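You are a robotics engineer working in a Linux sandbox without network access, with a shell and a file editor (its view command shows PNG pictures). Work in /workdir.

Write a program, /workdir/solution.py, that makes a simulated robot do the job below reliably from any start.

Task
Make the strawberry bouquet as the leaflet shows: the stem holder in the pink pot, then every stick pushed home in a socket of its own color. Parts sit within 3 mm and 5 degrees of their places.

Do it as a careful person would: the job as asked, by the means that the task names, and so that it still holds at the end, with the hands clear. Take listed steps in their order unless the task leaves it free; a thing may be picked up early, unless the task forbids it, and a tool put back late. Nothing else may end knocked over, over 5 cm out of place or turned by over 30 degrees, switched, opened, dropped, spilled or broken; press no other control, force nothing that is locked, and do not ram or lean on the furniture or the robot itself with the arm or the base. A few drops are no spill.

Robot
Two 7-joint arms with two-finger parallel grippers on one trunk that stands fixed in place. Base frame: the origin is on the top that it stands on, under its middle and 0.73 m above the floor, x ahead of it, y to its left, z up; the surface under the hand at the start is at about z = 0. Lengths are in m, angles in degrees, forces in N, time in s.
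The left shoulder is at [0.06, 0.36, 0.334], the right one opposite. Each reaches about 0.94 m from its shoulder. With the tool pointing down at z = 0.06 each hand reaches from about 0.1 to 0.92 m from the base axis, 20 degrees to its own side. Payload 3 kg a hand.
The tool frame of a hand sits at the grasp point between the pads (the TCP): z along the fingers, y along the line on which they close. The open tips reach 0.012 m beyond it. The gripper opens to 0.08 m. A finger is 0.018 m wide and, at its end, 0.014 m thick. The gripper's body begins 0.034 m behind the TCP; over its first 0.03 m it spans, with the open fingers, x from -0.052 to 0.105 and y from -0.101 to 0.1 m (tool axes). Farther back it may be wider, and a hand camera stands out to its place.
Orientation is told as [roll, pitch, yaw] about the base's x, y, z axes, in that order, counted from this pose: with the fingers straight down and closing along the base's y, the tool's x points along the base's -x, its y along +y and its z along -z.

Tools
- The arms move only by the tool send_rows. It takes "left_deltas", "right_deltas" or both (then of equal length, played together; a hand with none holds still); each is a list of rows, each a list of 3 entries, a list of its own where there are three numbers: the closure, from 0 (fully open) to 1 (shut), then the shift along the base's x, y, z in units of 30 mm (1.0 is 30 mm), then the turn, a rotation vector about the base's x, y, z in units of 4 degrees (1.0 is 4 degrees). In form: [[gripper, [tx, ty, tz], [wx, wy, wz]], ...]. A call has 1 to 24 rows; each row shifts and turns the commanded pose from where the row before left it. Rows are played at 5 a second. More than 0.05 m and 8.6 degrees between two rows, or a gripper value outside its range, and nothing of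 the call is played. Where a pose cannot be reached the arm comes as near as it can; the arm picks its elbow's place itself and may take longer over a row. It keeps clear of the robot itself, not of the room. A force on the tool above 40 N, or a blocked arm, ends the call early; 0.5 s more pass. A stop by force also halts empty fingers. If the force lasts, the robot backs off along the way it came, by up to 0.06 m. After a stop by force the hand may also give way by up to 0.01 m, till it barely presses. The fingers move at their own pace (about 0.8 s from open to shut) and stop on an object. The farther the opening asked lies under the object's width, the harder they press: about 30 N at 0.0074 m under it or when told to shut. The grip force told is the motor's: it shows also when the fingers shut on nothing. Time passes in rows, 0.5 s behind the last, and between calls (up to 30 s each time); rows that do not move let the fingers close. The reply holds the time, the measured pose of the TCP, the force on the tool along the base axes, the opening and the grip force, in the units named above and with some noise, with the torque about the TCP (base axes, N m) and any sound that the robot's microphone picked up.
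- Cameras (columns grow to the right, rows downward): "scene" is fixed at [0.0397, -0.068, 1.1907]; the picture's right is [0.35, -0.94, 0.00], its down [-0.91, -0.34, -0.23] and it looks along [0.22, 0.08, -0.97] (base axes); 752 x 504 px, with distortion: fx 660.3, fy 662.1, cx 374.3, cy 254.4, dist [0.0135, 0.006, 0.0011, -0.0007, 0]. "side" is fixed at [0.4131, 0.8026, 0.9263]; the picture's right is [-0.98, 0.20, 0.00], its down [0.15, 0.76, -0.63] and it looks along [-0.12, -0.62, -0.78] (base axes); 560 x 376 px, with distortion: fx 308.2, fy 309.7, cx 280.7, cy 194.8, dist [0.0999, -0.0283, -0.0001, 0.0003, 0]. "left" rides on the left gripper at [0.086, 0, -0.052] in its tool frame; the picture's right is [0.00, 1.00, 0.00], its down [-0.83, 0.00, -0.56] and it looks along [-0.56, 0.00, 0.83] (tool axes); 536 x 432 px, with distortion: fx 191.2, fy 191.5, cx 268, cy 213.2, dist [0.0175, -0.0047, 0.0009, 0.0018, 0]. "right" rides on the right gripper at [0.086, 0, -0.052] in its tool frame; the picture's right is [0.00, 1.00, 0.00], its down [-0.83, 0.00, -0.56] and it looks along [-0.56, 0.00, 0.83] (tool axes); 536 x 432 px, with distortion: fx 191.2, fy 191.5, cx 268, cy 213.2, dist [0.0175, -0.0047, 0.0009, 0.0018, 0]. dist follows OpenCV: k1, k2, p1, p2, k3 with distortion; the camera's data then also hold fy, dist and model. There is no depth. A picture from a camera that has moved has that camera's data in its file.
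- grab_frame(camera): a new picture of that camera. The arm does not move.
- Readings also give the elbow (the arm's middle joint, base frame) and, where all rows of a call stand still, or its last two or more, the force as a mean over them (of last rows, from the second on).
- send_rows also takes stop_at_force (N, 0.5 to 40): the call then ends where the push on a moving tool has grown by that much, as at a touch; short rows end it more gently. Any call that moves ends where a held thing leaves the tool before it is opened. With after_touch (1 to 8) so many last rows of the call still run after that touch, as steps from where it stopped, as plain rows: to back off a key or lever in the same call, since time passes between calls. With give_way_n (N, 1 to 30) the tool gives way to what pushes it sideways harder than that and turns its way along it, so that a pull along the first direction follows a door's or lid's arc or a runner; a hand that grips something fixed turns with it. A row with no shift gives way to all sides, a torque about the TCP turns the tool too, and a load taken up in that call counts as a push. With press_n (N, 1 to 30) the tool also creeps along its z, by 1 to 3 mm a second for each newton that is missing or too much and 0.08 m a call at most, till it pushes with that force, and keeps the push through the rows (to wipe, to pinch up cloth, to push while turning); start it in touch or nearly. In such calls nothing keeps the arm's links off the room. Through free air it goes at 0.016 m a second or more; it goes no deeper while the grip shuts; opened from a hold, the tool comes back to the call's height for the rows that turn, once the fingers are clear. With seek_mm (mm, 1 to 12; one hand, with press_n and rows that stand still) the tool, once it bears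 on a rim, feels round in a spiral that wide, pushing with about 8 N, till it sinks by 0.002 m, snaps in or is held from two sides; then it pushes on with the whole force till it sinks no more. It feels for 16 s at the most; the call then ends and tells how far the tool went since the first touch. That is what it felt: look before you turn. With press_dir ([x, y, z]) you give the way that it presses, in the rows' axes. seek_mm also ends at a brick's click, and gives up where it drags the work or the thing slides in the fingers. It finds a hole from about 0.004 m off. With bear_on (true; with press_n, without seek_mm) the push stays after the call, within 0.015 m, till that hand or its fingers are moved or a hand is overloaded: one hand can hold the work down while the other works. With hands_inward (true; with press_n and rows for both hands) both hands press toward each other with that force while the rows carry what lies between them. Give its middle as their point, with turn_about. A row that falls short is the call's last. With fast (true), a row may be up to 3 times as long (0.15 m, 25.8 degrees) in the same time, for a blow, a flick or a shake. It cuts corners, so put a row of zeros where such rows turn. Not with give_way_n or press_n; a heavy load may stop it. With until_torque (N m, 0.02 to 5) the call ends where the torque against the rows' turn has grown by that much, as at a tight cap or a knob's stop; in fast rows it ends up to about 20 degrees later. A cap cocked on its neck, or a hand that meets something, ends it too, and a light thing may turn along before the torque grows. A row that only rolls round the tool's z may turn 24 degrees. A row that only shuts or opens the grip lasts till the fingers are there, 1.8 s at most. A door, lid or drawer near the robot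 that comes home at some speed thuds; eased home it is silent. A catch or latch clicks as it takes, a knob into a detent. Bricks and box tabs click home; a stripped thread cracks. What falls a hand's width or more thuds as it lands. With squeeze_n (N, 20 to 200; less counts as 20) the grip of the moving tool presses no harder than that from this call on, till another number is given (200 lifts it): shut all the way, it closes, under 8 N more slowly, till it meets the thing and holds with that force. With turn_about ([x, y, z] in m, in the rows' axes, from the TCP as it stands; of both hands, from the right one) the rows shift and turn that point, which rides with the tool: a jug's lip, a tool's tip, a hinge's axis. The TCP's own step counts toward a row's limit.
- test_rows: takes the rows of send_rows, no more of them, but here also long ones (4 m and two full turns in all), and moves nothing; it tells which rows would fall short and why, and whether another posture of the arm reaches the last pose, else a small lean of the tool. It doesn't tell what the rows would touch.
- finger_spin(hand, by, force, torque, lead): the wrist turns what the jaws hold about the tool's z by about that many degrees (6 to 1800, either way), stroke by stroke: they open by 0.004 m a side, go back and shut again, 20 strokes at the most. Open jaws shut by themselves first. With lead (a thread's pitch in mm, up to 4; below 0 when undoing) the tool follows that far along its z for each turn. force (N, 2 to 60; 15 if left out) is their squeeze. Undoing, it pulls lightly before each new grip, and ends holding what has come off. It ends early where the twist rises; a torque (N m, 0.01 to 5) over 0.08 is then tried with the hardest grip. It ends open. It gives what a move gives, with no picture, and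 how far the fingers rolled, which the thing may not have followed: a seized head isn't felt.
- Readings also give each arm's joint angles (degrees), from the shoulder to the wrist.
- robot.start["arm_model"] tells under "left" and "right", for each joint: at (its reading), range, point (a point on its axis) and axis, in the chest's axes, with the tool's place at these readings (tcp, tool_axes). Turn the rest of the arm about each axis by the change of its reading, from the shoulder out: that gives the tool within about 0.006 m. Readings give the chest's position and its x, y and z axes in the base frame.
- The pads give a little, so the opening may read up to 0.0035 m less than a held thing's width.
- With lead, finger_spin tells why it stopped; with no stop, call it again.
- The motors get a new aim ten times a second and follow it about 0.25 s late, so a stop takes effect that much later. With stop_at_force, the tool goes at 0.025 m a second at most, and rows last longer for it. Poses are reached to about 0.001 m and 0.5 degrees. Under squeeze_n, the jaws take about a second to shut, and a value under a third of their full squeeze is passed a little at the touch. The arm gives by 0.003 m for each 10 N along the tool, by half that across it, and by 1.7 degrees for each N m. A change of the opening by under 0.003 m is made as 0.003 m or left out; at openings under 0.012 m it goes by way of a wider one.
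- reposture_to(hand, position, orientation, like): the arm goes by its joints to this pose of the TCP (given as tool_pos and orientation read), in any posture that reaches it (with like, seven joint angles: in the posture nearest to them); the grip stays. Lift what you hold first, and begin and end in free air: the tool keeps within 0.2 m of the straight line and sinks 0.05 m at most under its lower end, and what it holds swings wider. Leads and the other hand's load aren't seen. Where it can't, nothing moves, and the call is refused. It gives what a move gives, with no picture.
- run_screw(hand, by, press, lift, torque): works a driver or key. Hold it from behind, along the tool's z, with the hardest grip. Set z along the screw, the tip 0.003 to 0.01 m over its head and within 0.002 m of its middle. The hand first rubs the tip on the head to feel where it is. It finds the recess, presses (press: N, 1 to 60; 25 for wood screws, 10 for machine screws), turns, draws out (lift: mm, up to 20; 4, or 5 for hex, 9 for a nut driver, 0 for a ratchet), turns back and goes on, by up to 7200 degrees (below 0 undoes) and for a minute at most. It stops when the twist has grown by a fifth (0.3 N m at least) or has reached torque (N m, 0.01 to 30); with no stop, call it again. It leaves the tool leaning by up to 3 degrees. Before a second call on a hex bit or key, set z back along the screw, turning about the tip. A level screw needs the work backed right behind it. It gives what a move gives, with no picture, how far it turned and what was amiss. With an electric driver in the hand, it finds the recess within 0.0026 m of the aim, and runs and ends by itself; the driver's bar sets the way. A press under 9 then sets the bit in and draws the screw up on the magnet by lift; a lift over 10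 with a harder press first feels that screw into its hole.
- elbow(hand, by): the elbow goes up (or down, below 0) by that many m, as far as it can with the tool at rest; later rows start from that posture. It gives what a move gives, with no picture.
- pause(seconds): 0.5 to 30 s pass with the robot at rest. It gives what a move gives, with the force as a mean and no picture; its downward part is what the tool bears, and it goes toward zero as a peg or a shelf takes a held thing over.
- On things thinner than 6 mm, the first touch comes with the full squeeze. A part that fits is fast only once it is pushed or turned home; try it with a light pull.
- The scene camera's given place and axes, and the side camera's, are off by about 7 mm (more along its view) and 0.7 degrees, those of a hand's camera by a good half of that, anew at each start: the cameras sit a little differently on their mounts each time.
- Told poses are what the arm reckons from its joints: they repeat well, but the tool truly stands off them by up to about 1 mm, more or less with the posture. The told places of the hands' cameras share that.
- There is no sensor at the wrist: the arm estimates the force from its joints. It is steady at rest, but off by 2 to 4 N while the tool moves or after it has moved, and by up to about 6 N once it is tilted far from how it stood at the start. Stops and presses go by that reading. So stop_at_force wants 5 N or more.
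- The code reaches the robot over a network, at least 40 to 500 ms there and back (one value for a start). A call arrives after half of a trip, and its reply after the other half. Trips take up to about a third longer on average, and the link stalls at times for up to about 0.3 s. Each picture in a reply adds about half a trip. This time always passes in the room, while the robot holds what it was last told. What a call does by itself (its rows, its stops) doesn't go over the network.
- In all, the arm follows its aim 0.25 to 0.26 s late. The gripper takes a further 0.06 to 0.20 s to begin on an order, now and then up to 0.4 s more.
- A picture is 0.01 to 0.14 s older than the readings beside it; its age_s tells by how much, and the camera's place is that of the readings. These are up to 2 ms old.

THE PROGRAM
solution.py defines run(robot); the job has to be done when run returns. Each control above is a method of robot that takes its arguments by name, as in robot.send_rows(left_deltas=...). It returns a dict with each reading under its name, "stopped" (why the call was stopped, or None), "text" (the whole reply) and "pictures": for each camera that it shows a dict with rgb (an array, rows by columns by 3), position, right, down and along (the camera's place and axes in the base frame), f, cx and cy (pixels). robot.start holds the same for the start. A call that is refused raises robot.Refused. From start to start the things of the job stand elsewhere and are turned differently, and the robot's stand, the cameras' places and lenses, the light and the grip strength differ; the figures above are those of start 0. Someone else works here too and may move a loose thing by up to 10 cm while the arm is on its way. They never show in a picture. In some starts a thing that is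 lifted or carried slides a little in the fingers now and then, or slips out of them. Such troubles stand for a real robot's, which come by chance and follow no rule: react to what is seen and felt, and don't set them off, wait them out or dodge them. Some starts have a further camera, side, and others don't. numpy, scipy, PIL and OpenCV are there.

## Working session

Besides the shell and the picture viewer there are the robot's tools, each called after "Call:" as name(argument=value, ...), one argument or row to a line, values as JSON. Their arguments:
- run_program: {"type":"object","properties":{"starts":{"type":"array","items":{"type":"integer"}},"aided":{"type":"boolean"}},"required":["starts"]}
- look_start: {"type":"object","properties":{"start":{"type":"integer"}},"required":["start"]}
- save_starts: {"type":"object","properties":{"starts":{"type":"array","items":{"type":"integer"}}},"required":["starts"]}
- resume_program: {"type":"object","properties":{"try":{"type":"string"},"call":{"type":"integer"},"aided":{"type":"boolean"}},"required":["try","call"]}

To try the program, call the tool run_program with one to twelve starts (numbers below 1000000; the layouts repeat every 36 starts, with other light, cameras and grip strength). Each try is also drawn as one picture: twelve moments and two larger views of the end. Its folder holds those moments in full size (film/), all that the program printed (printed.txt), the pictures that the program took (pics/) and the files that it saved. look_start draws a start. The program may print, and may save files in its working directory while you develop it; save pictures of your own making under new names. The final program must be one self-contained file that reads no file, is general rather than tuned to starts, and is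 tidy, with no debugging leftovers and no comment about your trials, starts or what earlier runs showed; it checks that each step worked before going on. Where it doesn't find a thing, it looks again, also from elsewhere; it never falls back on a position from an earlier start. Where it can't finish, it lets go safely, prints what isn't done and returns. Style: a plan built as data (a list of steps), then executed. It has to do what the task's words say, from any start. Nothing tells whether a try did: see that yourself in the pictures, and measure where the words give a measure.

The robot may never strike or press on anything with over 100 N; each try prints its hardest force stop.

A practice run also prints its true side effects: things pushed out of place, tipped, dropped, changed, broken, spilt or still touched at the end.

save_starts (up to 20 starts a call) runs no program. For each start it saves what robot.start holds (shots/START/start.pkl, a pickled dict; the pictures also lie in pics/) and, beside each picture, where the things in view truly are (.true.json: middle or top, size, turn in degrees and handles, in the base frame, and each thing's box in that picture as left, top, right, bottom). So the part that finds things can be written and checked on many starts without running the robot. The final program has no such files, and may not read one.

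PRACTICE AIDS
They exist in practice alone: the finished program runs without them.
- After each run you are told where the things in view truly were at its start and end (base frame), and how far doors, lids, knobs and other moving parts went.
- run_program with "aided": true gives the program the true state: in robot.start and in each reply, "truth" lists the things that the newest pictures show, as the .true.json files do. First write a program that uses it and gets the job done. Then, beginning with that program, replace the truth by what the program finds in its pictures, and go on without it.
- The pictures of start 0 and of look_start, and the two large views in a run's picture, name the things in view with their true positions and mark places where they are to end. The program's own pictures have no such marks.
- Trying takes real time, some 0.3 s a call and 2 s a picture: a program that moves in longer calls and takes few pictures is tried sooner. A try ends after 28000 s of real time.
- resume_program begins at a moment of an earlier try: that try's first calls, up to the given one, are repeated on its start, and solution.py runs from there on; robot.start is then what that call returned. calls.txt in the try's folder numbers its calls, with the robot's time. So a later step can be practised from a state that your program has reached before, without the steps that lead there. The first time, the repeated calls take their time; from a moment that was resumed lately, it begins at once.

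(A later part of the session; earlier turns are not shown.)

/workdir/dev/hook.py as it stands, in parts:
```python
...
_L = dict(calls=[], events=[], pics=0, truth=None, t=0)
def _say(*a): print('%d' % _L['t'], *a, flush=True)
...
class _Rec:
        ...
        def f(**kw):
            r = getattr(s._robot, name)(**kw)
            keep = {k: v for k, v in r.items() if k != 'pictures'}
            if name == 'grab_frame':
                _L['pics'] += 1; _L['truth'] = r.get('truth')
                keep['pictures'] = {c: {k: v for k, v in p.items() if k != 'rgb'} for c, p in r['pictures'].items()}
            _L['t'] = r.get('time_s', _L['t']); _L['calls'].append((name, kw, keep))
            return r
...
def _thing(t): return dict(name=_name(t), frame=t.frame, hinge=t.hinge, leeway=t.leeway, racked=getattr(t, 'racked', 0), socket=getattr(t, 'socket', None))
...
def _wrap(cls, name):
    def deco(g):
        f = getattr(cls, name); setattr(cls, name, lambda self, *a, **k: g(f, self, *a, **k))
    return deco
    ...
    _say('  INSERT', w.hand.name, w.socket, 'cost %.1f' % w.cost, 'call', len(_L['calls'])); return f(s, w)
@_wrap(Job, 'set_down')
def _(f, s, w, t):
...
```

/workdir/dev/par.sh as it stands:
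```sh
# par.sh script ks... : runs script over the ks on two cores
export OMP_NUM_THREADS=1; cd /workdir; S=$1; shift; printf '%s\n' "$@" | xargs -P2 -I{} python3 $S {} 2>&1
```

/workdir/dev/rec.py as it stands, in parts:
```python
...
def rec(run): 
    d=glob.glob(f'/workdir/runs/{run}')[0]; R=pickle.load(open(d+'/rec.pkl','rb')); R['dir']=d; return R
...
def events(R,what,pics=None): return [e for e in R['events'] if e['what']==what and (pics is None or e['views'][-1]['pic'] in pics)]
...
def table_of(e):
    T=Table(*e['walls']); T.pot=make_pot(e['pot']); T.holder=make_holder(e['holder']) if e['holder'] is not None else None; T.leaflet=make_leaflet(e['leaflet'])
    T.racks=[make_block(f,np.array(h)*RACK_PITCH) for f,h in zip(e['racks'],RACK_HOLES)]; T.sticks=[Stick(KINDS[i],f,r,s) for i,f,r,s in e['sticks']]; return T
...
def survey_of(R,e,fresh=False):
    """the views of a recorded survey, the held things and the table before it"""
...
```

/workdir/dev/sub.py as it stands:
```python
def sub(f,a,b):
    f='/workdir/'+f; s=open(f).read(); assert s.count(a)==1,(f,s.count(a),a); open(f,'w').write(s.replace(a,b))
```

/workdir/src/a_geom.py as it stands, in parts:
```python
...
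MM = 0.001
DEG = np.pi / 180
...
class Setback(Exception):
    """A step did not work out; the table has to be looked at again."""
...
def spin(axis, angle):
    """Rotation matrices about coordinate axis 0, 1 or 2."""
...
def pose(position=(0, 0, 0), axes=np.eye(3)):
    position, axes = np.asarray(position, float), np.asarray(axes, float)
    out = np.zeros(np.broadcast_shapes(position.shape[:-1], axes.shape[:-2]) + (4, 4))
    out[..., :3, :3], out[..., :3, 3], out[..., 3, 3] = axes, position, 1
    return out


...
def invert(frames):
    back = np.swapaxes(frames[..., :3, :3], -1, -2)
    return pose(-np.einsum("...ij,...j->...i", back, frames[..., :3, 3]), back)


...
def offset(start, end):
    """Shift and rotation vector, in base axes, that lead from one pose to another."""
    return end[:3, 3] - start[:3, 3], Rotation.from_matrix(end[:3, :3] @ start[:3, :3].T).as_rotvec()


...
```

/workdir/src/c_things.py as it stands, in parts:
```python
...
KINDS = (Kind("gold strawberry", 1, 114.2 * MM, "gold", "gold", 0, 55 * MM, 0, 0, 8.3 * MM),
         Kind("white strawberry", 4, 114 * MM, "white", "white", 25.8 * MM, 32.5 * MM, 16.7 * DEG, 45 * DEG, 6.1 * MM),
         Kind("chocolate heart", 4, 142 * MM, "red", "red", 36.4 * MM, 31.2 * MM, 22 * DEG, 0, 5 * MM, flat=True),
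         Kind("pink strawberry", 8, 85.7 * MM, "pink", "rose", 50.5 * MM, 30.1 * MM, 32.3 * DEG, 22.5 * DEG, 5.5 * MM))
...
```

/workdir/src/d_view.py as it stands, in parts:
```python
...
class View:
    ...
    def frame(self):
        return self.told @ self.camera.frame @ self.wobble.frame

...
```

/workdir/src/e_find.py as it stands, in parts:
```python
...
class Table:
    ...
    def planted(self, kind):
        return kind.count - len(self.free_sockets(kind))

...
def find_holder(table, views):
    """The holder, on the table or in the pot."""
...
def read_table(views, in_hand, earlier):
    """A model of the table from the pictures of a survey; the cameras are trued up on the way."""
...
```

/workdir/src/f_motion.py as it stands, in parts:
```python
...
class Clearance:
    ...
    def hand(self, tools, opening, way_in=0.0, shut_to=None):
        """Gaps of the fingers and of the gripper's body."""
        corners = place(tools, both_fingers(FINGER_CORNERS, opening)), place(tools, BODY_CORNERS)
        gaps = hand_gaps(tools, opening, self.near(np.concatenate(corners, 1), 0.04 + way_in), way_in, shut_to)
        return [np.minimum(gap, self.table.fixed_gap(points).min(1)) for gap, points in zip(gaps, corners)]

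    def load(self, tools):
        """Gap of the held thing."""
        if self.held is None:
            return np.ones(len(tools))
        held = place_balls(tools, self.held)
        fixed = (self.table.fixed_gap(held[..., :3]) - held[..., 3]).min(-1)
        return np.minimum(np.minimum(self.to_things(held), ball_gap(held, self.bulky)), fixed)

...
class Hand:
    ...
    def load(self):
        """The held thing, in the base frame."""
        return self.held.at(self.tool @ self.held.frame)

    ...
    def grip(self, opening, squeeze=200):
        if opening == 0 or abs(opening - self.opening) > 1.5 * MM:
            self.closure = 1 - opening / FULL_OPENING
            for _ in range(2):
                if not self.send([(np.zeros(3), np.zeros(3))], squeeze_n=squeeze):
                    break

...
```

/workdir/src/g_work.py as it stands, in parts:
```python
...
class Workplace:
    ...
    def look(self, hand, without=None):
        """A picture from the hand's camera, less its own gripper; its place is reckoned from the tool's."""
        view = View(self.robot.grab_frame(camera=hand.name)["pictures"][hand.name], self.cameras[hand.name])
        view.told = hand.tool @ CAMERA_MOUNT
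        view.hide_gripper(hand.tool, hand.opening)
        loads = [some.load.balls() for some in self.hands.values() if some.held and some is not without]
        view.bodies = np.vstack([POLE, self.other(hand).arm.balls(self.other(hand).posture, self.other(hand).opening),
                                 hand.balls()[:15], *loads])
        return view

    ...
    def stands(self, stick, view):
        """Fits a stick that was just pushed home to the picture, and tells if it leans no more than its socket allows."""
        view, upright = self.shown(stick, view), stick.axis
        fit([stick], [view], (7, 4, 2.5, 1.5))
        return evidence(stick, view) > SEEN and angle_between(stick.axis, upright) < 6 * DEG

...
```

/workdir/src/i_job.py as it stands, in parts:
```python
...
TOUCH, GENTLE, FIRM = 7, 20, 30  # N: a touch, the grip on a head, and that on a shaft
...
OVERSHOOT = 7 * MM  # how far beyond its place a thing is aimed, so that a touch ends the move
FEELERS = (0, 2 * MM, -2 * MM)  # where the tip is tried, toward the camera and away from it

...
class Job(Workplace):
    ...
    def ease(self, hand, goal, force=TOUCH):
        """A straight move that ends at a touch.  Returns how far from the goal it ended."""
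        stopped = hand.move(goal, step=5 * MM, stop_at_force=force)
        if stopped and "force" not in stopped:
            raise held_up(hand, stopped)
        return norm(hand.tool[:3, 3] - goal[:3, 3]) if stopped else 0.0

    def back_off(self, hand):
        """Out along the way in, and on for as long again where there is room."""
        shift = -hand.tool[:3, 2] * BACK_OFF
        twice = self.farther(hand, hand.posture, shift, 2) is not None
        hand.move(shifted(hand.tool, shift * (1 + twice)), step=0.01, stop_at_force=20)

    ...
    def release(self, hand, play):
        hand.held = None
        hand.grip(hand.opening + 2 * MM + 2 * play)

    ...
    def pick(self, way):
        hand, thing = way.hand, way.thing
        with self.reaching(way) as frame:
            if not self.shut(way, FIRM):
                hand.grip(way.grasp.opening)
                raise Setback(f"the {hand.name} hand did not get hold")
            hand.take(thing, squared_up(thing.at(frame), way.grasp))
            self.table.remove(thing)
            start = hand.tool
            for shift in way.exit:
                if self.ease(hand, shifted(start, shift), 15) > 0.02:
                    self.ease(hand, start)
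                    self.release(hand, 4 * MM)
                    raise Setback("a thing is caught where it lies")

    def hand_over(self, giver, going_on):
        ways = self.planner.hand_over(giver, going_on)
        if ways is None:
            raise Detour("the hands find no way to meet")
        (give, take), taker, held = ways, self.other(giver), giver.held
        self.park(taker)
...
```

```bash
cd /workdir; sed -n 108,265p src/e_find.py
```

```text
def find_furniture(table, views):
    """The pot, the racks and the leaflet."""
    on_table = table.inside(FLOOR_PLAN)
    radius, height = POT_RIM
    score, frame = match(layer(views, height, ["pink"])[..., 0], lambda x, y: (
        band(x, y, radius - 10 * MM, radius), band(x, y, radius + 4 * MM, radius + 14 * MM)), 0.09, [0], on_table)
    if score < 0.12:
        raise Setback("the pot is not in sight")
    table.pot = make_pot(frame)

    wood = layer(views, RACK_HEIGHT, ["wood"])[..., 0]
    for holes in RACK_HOLES:
        def block(x, y):
            beyond = np.maximum(np.abs(x) - holes[0] * RACK_PITCH / 2, np.abs(y) - holes[1] * RACK_PITCH / 2)
            return beyond < 0, (beyond > 0) & (beyond < 0.02)
        score, frame = match(wood, block, 0.17, np.arange(-90, 90, 3) * DEG, on_table)
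        if score < 0.25:
            raise Setback("a rack is not in sight")
        table.racks.append(make_block(frame, np.array(holes) * RACK_PITCH))

    def foot(x, y):
        beyond = np.abs(y) - LEAFLET_WIDTH / 2
        return ((x > -0.008) & (x < 0) & (beyond < 0)) | ((np.abs(x) < 0.02) & (beyond > 0) & (beyond < 0.04)), \
            (x > 0) & (x < 0.03) & (beyond < 0)
    score, frame = match(layer(views, 0, ["table"])[..., 0], foot, 0.26, np.arange(-40, 41, 2) * DEG,
                         table.inside(FLOOR_PLAN, 0.08) & (FLOOR_PLAN[..., 0] > 0.3))
    if score < 0.3:
        raise Setback("the leaflet is not in sight")
    table.leaflet = make_leaflet(frame)


def find_holder(table, views):
    """The holder, on the table or in the pot."""
    _, frame = match(layer(views, 5 * MM, ["leaf"])[..., 0], lambda x, y: (
        band(x, y, 0, HOLDER_RADIUS), band(x, y, HOLDER_RADIUS, 0.07)), 0.075, [0], table.inside(FLOOR_PLAN))
    spots = np.vstack([place(mouth, np.outer([-4 * MM, -14 * MM], EZ)) for _, mouth in SOCKETS])
    shades = np.repeat([SHADE[kind.socket_colour] for kind, _ in SOCKETS], 2)
    x, y, yaw = grid(span(-6, 6, 3) * MM, span(-6, 6, 3) * MM, np.arange(-45, 45, 2) * DEG).T
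    frames = np.vstack([pose(middle + np.outer(x, EX) + np.outer(y, EY), spin(2, yaw))
                        for middle in (frame[:3, 3], table.pot.position + EZ * HOLDER_SEAT)])
    votes = fuse(views, place(frames, spots), lambda view, pixels: sample(view.shares, pixels))
    scores = votes[:, np.arange(len(spots)), shades].mean(1)
    if scores.max() < 0.15:
        raise Setback("the stem holder is not in sight")
    table.holder = make_holder(frames[np.argmax(scores)])


class StickSearch:
    """Finds the sticks one by one, the surest first; what is explained no longer counts as evidence."""

    def __init__(self, table, views, in_hand):
        self.table, self.views, self.in_hand = table, views, in_hand
        self.masks = [view.open.copy() for view in views]
        self.explain(table.pot.position + rings([POT_RIM, (0.05, 0)]))
        for thing in filter(None, [table.leaflet, table.holder] + table.next_door):
            for solid in thing.solids:
                if solid.colour != "leaf":
                    self.explain(place(thing.frame, solid.points))

    def explain(self, points):
        for view, mask in zip(self.views, self.masks):
            view.paint(mask, points, 1)

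    def missing(self, kind):
        return kind.count - sum(thing.kind is kind for thing in self.table.sticks + self.in_hand)

    def head_votes(self, sticks):
        """How much of each stick's head shows in its colour."""
        spots = np.array([place(stick.frame, stick.core) for stick in sticks])
        votes = fuse(self.views, spots, lambda view, pixels: sample(view.shares, pixels), self.masks)
        return votes[np.arange(len(sticks)), :, [SHADE[stick.kind.colour] for stick in sticks]].mean(1)

    def shaft_votes(self, kind, head, axes):
        """How much a shaft shows behind the head, for each direction."""
        spots = head - axes[:, None] * span(28 * MM, kind.length - 4 * MM, 8 * MM)[:, None]
        votes = fuse(nearest_views(self.views, head), spots, lambda view, pixels: sample(view.ridges, pixels))
        return np.sort(votes, 1)[:, :int(0.85 * votes.shape[1])].mean(1)

    def settle(self, stick):
        """The guess, turned and fitted to the pictures."""
        if stick.kind.flat:
            turned = [Stick(stick.kind, stick.frame @ pose(axes=spin(2, roll)), stick.racked, stick.socket)
                      for roll in np.arange(0, 180, 10) * DEG]
            stick = turned[np.argmax(self.head_votes(turned))]
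        fit([stick], nearest_views(self.views, stick.position), (4, 2.5, 1.5))
        return stick

    def standing_guesses(self):
        guesses = [Stick(kind, self.table.home(socket), socket=socket)
                   for socket, (kind, _) in enumerate(SOCKETS) if self.table.seated]
        for rack, holes in zip(self.table.racks, RACK_HOLES):
            feet = grid(*[(np.arange(count) - (count - 1) / 2) * RACK_PITCH for count in holes], [RACK_FLOOR])
            guesses += [Stick(kind, rack.frame @ pose(foot + EZ * kind.length), racked=True)
                        for foot in feet for kind in KINDS]
        return [self.settle(stick) for stick, vote in zip(guesses, self.head_votes(guesses)) if vote > 0.12]

    def loose_guesses(self):
        table, count = self.table, 6000
        near_table = (FLOOR_PLAN[0, :, 1] > table.right) & (FLOOR_PLAN[0, :, 1] < table.left + 0.15)
        plan = FLOOR_PLAN[FLOOR_PLAN[:, 0, 0] < table.front][:, near_table]
        heights = np.arange(6, 120, 8) * MM
        axes = heading(np.arange(count) * np.pi * (3 - 5 ** 0.5), np.arcsin(np.linspace(-0.65, 1, count)))
        x, y = np.meshgrid(*[np.arange(-8, 9) * CELL] * 2)
        kinds = [kind for kind in KINDS if self.missing(kind)]
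        maps = [layer(self.views, height, [kind.colour for kind in kinds], self.masks, plan) for height in heights if kinds]
        for index, kind in enumerate(kinds):
            scores = np.array([contrast(one[..., index], band(x, y, 0, 14 * MM), band(x, y, 0.022, 0.032))
                               + cv2.blur(one[..., index], (5, 5)) for one in maps]) / 2
            peaks = np.argwhere((scores == ndimage.maximum_filter(scores, (5, 7, 7))) & (scores > 0.15))
            for level, row, column in sorted(peaks, key=lambda peak: -scores[tuple(peak)])[:self.missing(kind) + 4]:
                head = plan[row, column] + EZ * heights[level]
                possible = axes[head[2] - axes[:, 2] * kind.length > -6 * MM]
                votes, tried = self.shaft_votes(kind, head, possible), []
                enough = 0.7 * votes.max()
                while len(tried) < 4 and votes.max() > enough:
                    axis = possible[np.argmax(votes)]
                    votes[possible @ axis > np.cos(12 * DEG)] = 0
                    tried.append(self.settle(Stick(kind, pose(head, axes_from(axis)))))
                yield from tried

    def take_best(self, guesses, needed, wanted=lambda stick: True):
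        """Takes over the guesses that the pictures bear out well enough."""
        sharp = {stick: 1 if stick.standing else np.sqrt(support(stick, nearest_views(self.views, stick.position)).prod())
                 for stick in guesses}
        while guesses := [stick for stick in guesses if self.missing(stick.kind) and wanted(stick)
                          and all(norm(stick.position - found.position) > 0.018 for found in self.table.sticks)]:
            scores = self.head_votes(guesses) * [sharp[stick] for stick in guesses]
            if scores.max() < needed:
                return
            best = guesses[np.argmax(scores)]
            self.table.sticks.append(best)
            self.explain(place(best.frame, best.solids[0].points))

    def run(self, earlier):
        """It takes less to believe in as many planted sticks as the earlier table had."""
        standing = self.standing_guesses()
        self.take_best(standing, 0.45)
        self.take_best(standing, 0.15, lambda stick: not stick.racked and self.table.planted(stick.kind) < earlier.planted(stick.kind))
        self.take_best(list(self.loose_guesses()), 0.12)


def read_table(views, in_hand, earlier):
    """A model of the table from the pictures of a survey; the cameras are trued up on the way."""
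    table = Table(*green_extent(views))
    cameras = list({view.camera: None for view in views})
    find_furniture(table, views)
    things = [table.pot, table.leaflet] + table.racks
    fit(things, views, (7, 5, 3, 2), things + cameras)
    if all(thing.kind for thing in in_hand):
        find_holder(table, views)
        fit([table.holder], views, (3, 2, 1.5))
    StickSearch(table, views, in_hand).run(earlier)
    found = table.things(*table.next_door)
    fit(found, views, (2, 1.5), found + cameras + [view.wobble for view in views])
    return table
```

```bash
cd /workdir; cat > dev/drift.py <<'E'
import pickle,numpy as np,glob,sys
for d in sorted(sum([glob.glob(f'runs/{a}*/rec.pkl') for a in sys.argv[1:]],[])):
    R=pickle.load(open(d,'rb')); H=[]; l=None
    for i,(c,kw,r) in enumerate(R['calls']):
        hol=[x for x in r.get('truth',[]) if x['name']=='stem holder']
        if hol: hz=hol[0]
        for x in r.get('truth',[]):
            if x['name'].startswith('choc') and abs(x['centre'][2]-.129)<.002:
                t=[v for k,v in x.items() if 'turn' in k or 'yaw' in k][0]; th=[v for k,v in hz.items() if 'turn' in k or 'yaw' in k][0]
                v=(round((t-th+45)%90-45,1),x['tilt'])
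                if v!=l: H.append((i+1,)+v); l=v
    print(d.split('/')[1],H)
E
python3 dev/drift.py 016 017 018 030; cat > /tmp/t.py <<'E'
exec(open('dev/rec.py').read())
R=rec('030_start66'); S=events(R,'survey'); print([(e['pics'],e['calls']) for e in S])
E
python3 /tmp/t.py; sed -n 40,60p dev/rec.py | cut -c1-200
```

```text
016_start0 [(216, 0.0, 22), (217, -1.0, 24), (218, 1.0, 24), (252, 0.0, 24), (284, 1.0, 25), (285, 1.0, 24), (289, 1.0, 26), (290, 1.0, 25), (334, 1.0, 26), (335, 1.0, 24), (339, 1.0, 26), (340, 1.0, 24), (360, 1.0, 25), (364, 1.0, 24), (365, 2.0, 25), (523, 1.0, 25), (570, 2.0, 25)]
016_start3 [(238, 1.0, 22), (239, 1.0, 24), (240, 1.0, 25)]
016_start6 [(305, 3.0, 22), (306, 2.0, 24), (307, 4.0, 24), (324, 3.0, 24), (342, 3.0, 25)]
017_start37 [(304, 0.0, 22), (305, 0.0, 24), (306, 0.0, 25), (340, 1.0, 25), (557, 4.0, 24), (615, 4.0, 25), (745, 3.0, 25)]
017_start38 [(563, -1.0, 22), (564, -1.0, 24), (565, -2.0, 24), (620, -1.0, 25)]
017_start40 []
017_start41 []
018_start61 []
018_start62 [(336, 1.0, 23), (337, -2.0, 24), (438, -2.0, 25), (502, -3.0, 25), (572, -2.0, 25)]
018_start64 []
018_start65 [(589, 2.0, 23), (590, 2.0, 25), (591, 0.0, 25), (635, 1.0, 25), (657, 0.0, 25)]
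030_start63 [(245, 0.0, 22), (246, 0.0, 24), (247, 0.0, 25), (363, 1.0, 25), (474, 0.0, 25), (509, 1.0, 25)]
030_start66 [(268, 1.0, 22), (269, 1.0, 24), (304, 1.0, 25)]
030_start67 [(254, 0.0, 24), (255, 0.0, 25), (308, 1.0, 25), (327, 0.0, 25), (328, 1.0, 25), (349, 0.0, 25), (350, 1.0, 25)]
030_start94 [(643, 0.0, 24), (644, -4.0, 24), (664, -3.0, 24), (688, -3.0, 25), (861, -4.0, 25)]
[((1, 14), 38), ((142, 155), 627)]
        if n>=e['pics'][0]:
            P.n=n; v=W.look(W.hands[kw['camera']]); v.paint_balls(v.open,v.bodies,MM); p=pic(R,n); v.rgb=cv2.undistort(p['rgb'],v.lens,np.array(p['dist'])); v.pic=n; v.truth=rep.get('truth'); V.append
    return V,[h.held for h in W.hands.values() if h.held]
```

```bash
cd /workdir; cat > /tmp/e.py <<'E'
exec(open('dev/sub.py').read())
H='src/h_plan.py'; J='src/i_job.py'; G='src/g_work.py'; F='src/e_find.py'
sub(J,'''        self.release(hand, 4 * MM)
        table.sticks.append(stick)
        self.back_off(hand)
        if not self.stands(stick, self.look(hand)):
            stick.socket = None
            raise Setback("the stick is not seen standing in its socket")
        stick.frame = table.holder.frame @ invert(holder.frame) @ stick.frame
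''','''        hold = hand.held.frame
        table.sticks.append(stick)
        self.leave_standing(hand, stick)
        for _ in range(2 * stick.kind.flat):
            twist = (offset(home, stick.frame)[1] @ out + np.pi / 2) % np.pi - np.pi / 2
            if abs(twist) < TWIST:
                break
            if self.ease(hand, stick.frame @ pose(axes=spin(2, -twist)) @ invert(hold)) < 3 * MM:
                hand.grip(0, GENTLE)  # the pads turn the heart's face outward again
            self.leave_standing(hand, stick)
        stick.frame = table.holder.frame @ invert(holder.frame) @ stick.frame

    def leave_standing(self, hand, stick):
        """Lets go of a stick in its socket, backs off and looks at it."""
        hand.held = None
        hand.grip(stick.kind.thickness + 9 * MM)
        self.back_off(hand)
        if not self.stands(stick, self.look(hand)):
            stick.socket = None
            raise Setback("the stick is not seen standing in its socket")
''')
sub(J,'''FEELERS =''','''TWIST = 2.5 * DEG  # how far a heart's face may be turned from its place
FEELERS =''')
sub(F,'''def find_holder(table, views):
    """The holder, on the table or in the pot."""''','''def find_holder(table, views, needed):
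    """The holder, on the table or in the pot."""''')
sub(F,'''    if scores.max() < 0.15:''','''    if scores.max() < needed:''')
sub(F,'''        find_holder(table, views)
''','''        find_holder(table, views, 0.07 if earlier.planted(KINDS[1]) else 0.15)  # planted sticks hide much of it
''')
sub('dev/hook.py','''@_wrap(Job, 'set_down')''','''@_wrap(Job, 'leave_standing')
def _(f, s, h, t):
    if h.held: _L['events'].append(dict(what='release', hand=h.name, thing=_thing(h.load)))
    else: _say('    REGRIP %.1f' % (h.opening * 1e3))
    return f(s, h, t)
@_wrap(Job, 'set_down')''')
E
python3 /tmp/e.py; sed -n 113,117p src/a_geom.py; cat > /tmp/t.py <<'E'
exec(open('dev/rec.py').read())
R=rec('030_start66'); S=events(R,'survey'); e=dict(S[1]); n=[i for i,(c,kw,r) in enumerate(R['calls']) if c=='grab_frame']
print(R['calls'][n[140]][1], n[140])
e['pics']=(128,141); R['events'].append(dict(e,what='survey',calls=n[140]+1)); e['calls']=n[140]+1
V,held=survey_of(R,e)
src=open('src/e_find.py').read(); i=src.index('def find_holder'); exec(src[i:src.index('class StickSearch')].replace("    if scores.max() < needed","    print(scores.reshape(2,-1).max(1), scores.reshape(2,-1,45)[1].max(0)[::3])\n    if scores.max() < needed"))
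T=read_table(V,held,table_of(S[1])); print(T.holder.frame[:3], S[1]['holder'][:3], [T.planted(k) for k in KINDS])
E
python3 /tmp/t.py
```

```text
def offset(start, end):
    """Shift and rotation vector, in base axes, that lead from one pose to another."""
    return end[:3, 3] - start[:3, 3], Rotation.from_matrix(end[:3, :3] @ start[:3, :3].T).as_rotvec()


{'camera': 'right'} 585
[0.125 0.523] [0.523 0.451 0.295 0.209 0.176 0.169 0.214 0.287 0.283 0.197 0.156 0.16  0.186 0.269 0.442]
[[ 0.706  0.708  0.     0.333]
 [-0.708  0.706 -0.    -0.062]
 [-0.    -0.     1.     0.05 ]] [[ 0.703  0.711  0.     0.334]
 [-0.711  0.703  0.    -0.062]
 [ 0.    -0.     1.     0.05 ]] [1, 4, 4, 8]
```

```bash
cd /workdir && ls && wc -l src/*.py && cat build.sh && bash build.sh dev/hook.py && timeout 400 bash dev/par.sh dev/fake.py 1 4 2>&1 | tail -20
```

```text
__pycache__
backup
base_ex.py
build.sh
data
dev
ex1.py
ex2.py
ex3.py
ex_common.py
fit1.py
fit2.py
kin.py
lib0.py
mont.py
pics
rect.py
runs
shots
solution.py
src
start0
v
   157 src/a_geom.py
   172 src/b_arm.py
   186 src/c_things.py
   328 src/d_view.py
   265 src/e_find.py
   227 src/f_motion.py
   193 src/g_work.py
   519 src/h_plan.py
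   427 src/i_job.py
  2474 total
cd /workdir; cat src/*.py $@ > solution.py; python3 -m py_compile solution.py && wc -l solution.py
2600 solution.py
NOFOLLOW
t 411 cpu 53 calls 536 pics 125
Another way is needed: the left hand has no clear way.
t 487 cpu 74 calls 632 pics 145
```

```bash
cd /workdir && cat dev/par.sh && cat dev/hook.py | head -140 && ls /tmp/par* 2>/dev/null
```

```text
# par.sh script ks... : runs script over the ks on two cores
export OMP_NUM_THREADS=1; cd /workdir; S=$1; shift; printf '%s\n' "$@" | xargs -P2 -I{} python3 $S {} 2>&1


# ======== development hook (not part of the final program)
import pickle as _pk, time as _tm, traceback as _tb
_run = run
_L = dict(calls=[], events=[], pics=0, truth=None, t=0)
def _say(*a): print('%d' % _L['t'], *a, flush=True)
def _r(v, n=1): return str((np.round(np.asarray(v, float), n) + 0).tolist()).replace(' ', '').replace('0.', '.' if n > 1 else '0.')
class _Rec:
    def __init__(s, robot): s._robot = robot; s.start = robot.start; s.Refused = robot.Refused
    def __getattr__(s, name):
        def f(**kw):
            r = getattr(s._robot, name)(**kw)
            keep = {k: v for k, v in r.items() if k != 'pictures'}
            if name == 'grab_frame':
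                _L['pics'] += 1; _L['truth'] = r.get('truth')
                keep['pictures'] = {c: {k: v for k, v in p.items() if k != 'rgb'} for c, p in r['pictures'].items()}
            _L['t'] = r.get('time_s', _L['t']); _L['calls'].append((name, kw, keep))
            return r
        return f
def _true(thing, frame=None):
    if not _L['truth']: return ''
    t = thing.at(thing.frame if frame is None else frame)
    if t.kind:
        c = [x for x in _L['truth'] if x['name'].startswith(t.kind.name)]
        if not c: return 'true ?'
        d = [t.tip + t.axis * x['size'][2] / 2 - x['centre'] for x in c]; i = int(np.argmin(norm(np.array(d))))
        return 'err %s tilt %.0f' % (_r(d[i] * 1e3), np.degrees(np.arccos(t.axis[2])) - c[i]['tilt']) if norm(d[i]) < .05 else 'true ?'
    c = [x for x in _L['truth'] if x['name'] == ('stem holder' if len(t.solids) > 1 else 'pink pot')]
    return 'err %s' % _r((t.position + t.axis * c[0]['size'][2] / 2 - c[0]['centre']) * 1e3) if c else 'true ?'
def _name(t): return t.kind.colour if t.kind else 'holder' if len(t.solids) > 1 else 'pot'
def _thing(t): return dict(name=_name(t), frame=t.frame, hinge=t.hinge, leeway=t.leeway, racked=getattr(t, 'racked', 0), socket=getattr(t, 'socket', None))
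def _view(v): return dict(pic=v.pic, told=v.told, cam=v.camera.frame, green=v.green, shaded=v.shaded, wobble=v.wobble.frame, open=cv2.imencode('.png', (v.open > .5).astype('u1'))[1])
def _wrap(cls, name):
    def deco(g):
        f = getattr(cls, name); setattr(cls, name, lambda self, *a, **k: g(f, self, *a, **k))
    return deco
@_wrap(Workplace, 'look')
def _(f, s, *a, **k):
    v = f(s, *a, **k); v.pic = _L['pics']; v.green = v.camera.green; return v
def _ev(t, v): return 'ev %.2f %s' % (evidence(t, v), _r([*support(t, [v], .5), coloured(t, v)] if t.kind else [], 2))
@_wrap(Workplace, 'call')
def _(f, s, c, **k):
    r = f(s, c, **k)
    if r and 'force' not in r: _say('   stop:', r[:150]); _L['events'].append(dict(what='stop', call=c, args=k, calls=len(_L['calls']), text=r))
    return r
@_wrap(Workplace, 'survey')
def _(f, s):
    n = _L['pics']
    try: f(s)
    except Setback: raise
    except Exception: print('BUG', _tb.format_exc()); raise
    T = s.table
    _say('SURVEY pics %d-%d' % (n + 1, _L['pics']), 'sticks', len(T.sticks), 'loose', sum(not x.standing for x in T.sticks), 'planted', sum(x.socket is not None for x in T.sticks), 'seated', T.seated)
    _L['events'].append(dict(what='survey', pics=(n + 1, _L['pics']), calls=len(_L['calls']), cams={h: (s.cameras[h].frame, s.cameras[h].green) for h in HANDS}, held=[h.held and _thing(h.held) for h in s.hands.values()], walls=(T.right, T.left, T.front), pot=T.pot.frame, holder=T.holder and T.holder.frame, racks=[r.frame for r in T.racks], leaflet=T.leaflet.frame, sticks=[(KINDS.index(x.kind), x.frame, x.racked, x.socket) for x in T.sticks]))
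@_wrap(Workplace, 'spot')
def _(f, s, t, view, *g, **k):
    if 'play' in k: return f(s, t, view, *g, **k)
    b = t.at(g[0][0]) if g else t; r = f(s, t, view, *g, **k); x = r or b; V = s.shown(t, view, x)
    _say('    see#%d' % view.pic, _name(t), '' if r else 'NOT SEEN', _ev(x, V), 'd', _r((x.position - b.position) * 1e3), '%.0fdeg' % (angle_between(x.axis, b.axis) / DEG), _true(x))
    _L['events'].append(dict(what='find', before=_thing(b), after=_thing(x), ok=bool(r), views=[_view(V)], truth=_L['truth'])); return r
@_wrap(Workplace, 'stands')
def _(f, s, t, view):
    b = t.at(t.frame); V = s.shown(t, view); r = f(s, t, view)
    _say('    stands#%d' % view.pic, r, _ev(t, V), 'lean %.1f' % (angle_between(t.axis, b.axis) / DEG), 'roll %.1f' % ((offset(s.table.home(t.socket), t.frame)[1] @ t.axis / DEG + 90) % 180 - 90) if t.kind.flat else '', _true(t))
    _L['events'].append(dict(what='find', before=_thing(b), after=_thing(t), ok=bool(r), views=[_view(V)], truth=_L['truth'])); return r
@_wrap(Workplace, 'refit_hold')
def _(f, s, h, view, re, *g):
    b = h.held; tool = h.tool; t, V = f(s, h, view, re, *g)
    _say('    hold#%d' % view.pic, 'was %.2f' % evidence(b, V), _ev(t, V), *(('at', _r(t.position * 1e3), 'tip', _r(t.tip * 1e3 if t.kind else t.axis * 57), _true(t, tool @ t.frame)) if len(re) > 3 else ()), *(('dtip', _r((t.tip - b.tip) * 1e3), 'TIP' if shows_tip(V, t) else '') if t.kind else ()))
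    _L['events'].append(dict(what='hold', before=_thing(b), after=_thing(t), views=[_view(V)], tool=tool, truth=_L['truth'])); return t, V
@_wrap(Job, 'take_aim')
def _(f, s, w, far):
    r = f(s, w, far); m = r[0].frame @ SOCKETS[w.socket][1]; d = w.hand.load.tip - m[:3, 3]; x = unit(across(w.hand.tool[:3, 0], m[:3, 2]))
    if not far: _say('    off', _r(np.array([d @ x, d @ np.cross(m[:3, 2], x), d @ m[:3, 2]]) * 1e3), 'ang %.1f' % (angle_between(w.hand.load.axis, m[:3, 2]) / DEG))
    return r
@_wrap(Job, 'ease')
def _(f, s, h, goal, *a, **k):
    r = f(s, h, goal, *a, **k)
    if r: _say('    touch short %.1f' % (r * 1e3))
    return r
def _grasp(what, w, t): _say(what, w.hand.name, _name(t), _r(t.position, 3), 'set', _r(w.grasp.settings / GRASP_UNITS, 0).replace('.0', ''), 'cost %.1f' % w.cost, 'exit', w.exit and len(w.exit), 'call', len(_L['calls']))
@_wrap(Job, 'pick')
def _(f, s, w):
    _grasp('  PICK', w, w.thing); return f(s, w)
@_wrap(Job, 'go_in')
def _(f, s, w, seen):
    if not w.exit: _grasp('  TAKE', w, w.thing)
    return f(s, w, seen)
@_wrap(Job, 'shut')
def _(f, s, w, *a):
    r = f(s, w, *a); _say('    shut %.1f of %.1f' % (w.hand.opening * 1e3, w.grasp.width * 1e3), 'grips', s.readings['left_grip_force'], s.readings['right_grip_force']); return r
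@_wrap(Job, 'drag')
def _(f, s, w):
    _say('DRAG', w.hand.name, _name(w.thing), _r(w.thing.position, 3), 'by', _r(w.exit[0], 3), 'z', _r(w.tool[:3, 2], 2), 'cost %.1f' % w.cost, 'call', len(_L['calls'])); return f(s, w)
@_wrap(Job, 'insert')
def _(f, s, w):
    _say('  INSERT', w.hand.name, w.socket, 'cost %.1f' % w.cost, 'call', len(_L['calls'])); return f(s, w)
@_wrap(Job, 'leave_standing')
def _(f, s, h, t):
    if h.held: _L['events'].append(dict(what='release', hand=h.name, thing=_thing(h.load)))
    else: _say('    REGRIP %.1f' % (h.opening * 1e3))
    return f(s, h, t)
@_wrap(Job, 'set_down')
def _(f, s, w, t):
    _say('  SET DOWN', _r(t[:3, 3], 3), 'call', len(_L['calls'])); return f(s, w, t)
@_wrap(Job, 'release')
def _(f, s, h, *a):
    if h.held: _L['events'].append(dict(what='release', hand=h.name, thing=_thing(h.load)))
    return f(s, h, *a)
_wt = work_through
def work_through(*a):
    try: return _wt(*a)
    except Setback: raise
    except Exception: print('BUG', _tb.format_exc()); raise
def run(robot):
    import sys, io
    out, t0 = sys.stdout, _tm.process_time()
    sys.stdout = log = io.StringIO()
    try: _run(_Rec(robot))
    except Exception: print(_tb.format_exc())
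    finally: sys.stdout = out
    text = log.getvalue(); open('log.txt', 'w').write(text)
    _pk.dump(dict(start={k: v for k, v in robot.start.items()}, **_L), open('rec.pkl', 'wb'))
    lines = text.splitlines()
    print('\n'.join(l[:110] for l in lines if l[:1].isalpha())[-600:]); print('t %.0f cpu %.0f calls %d pics %d' % (_L['t'], _tm.process_time() - t0, len(_L['calls']), _L['pics']))
```

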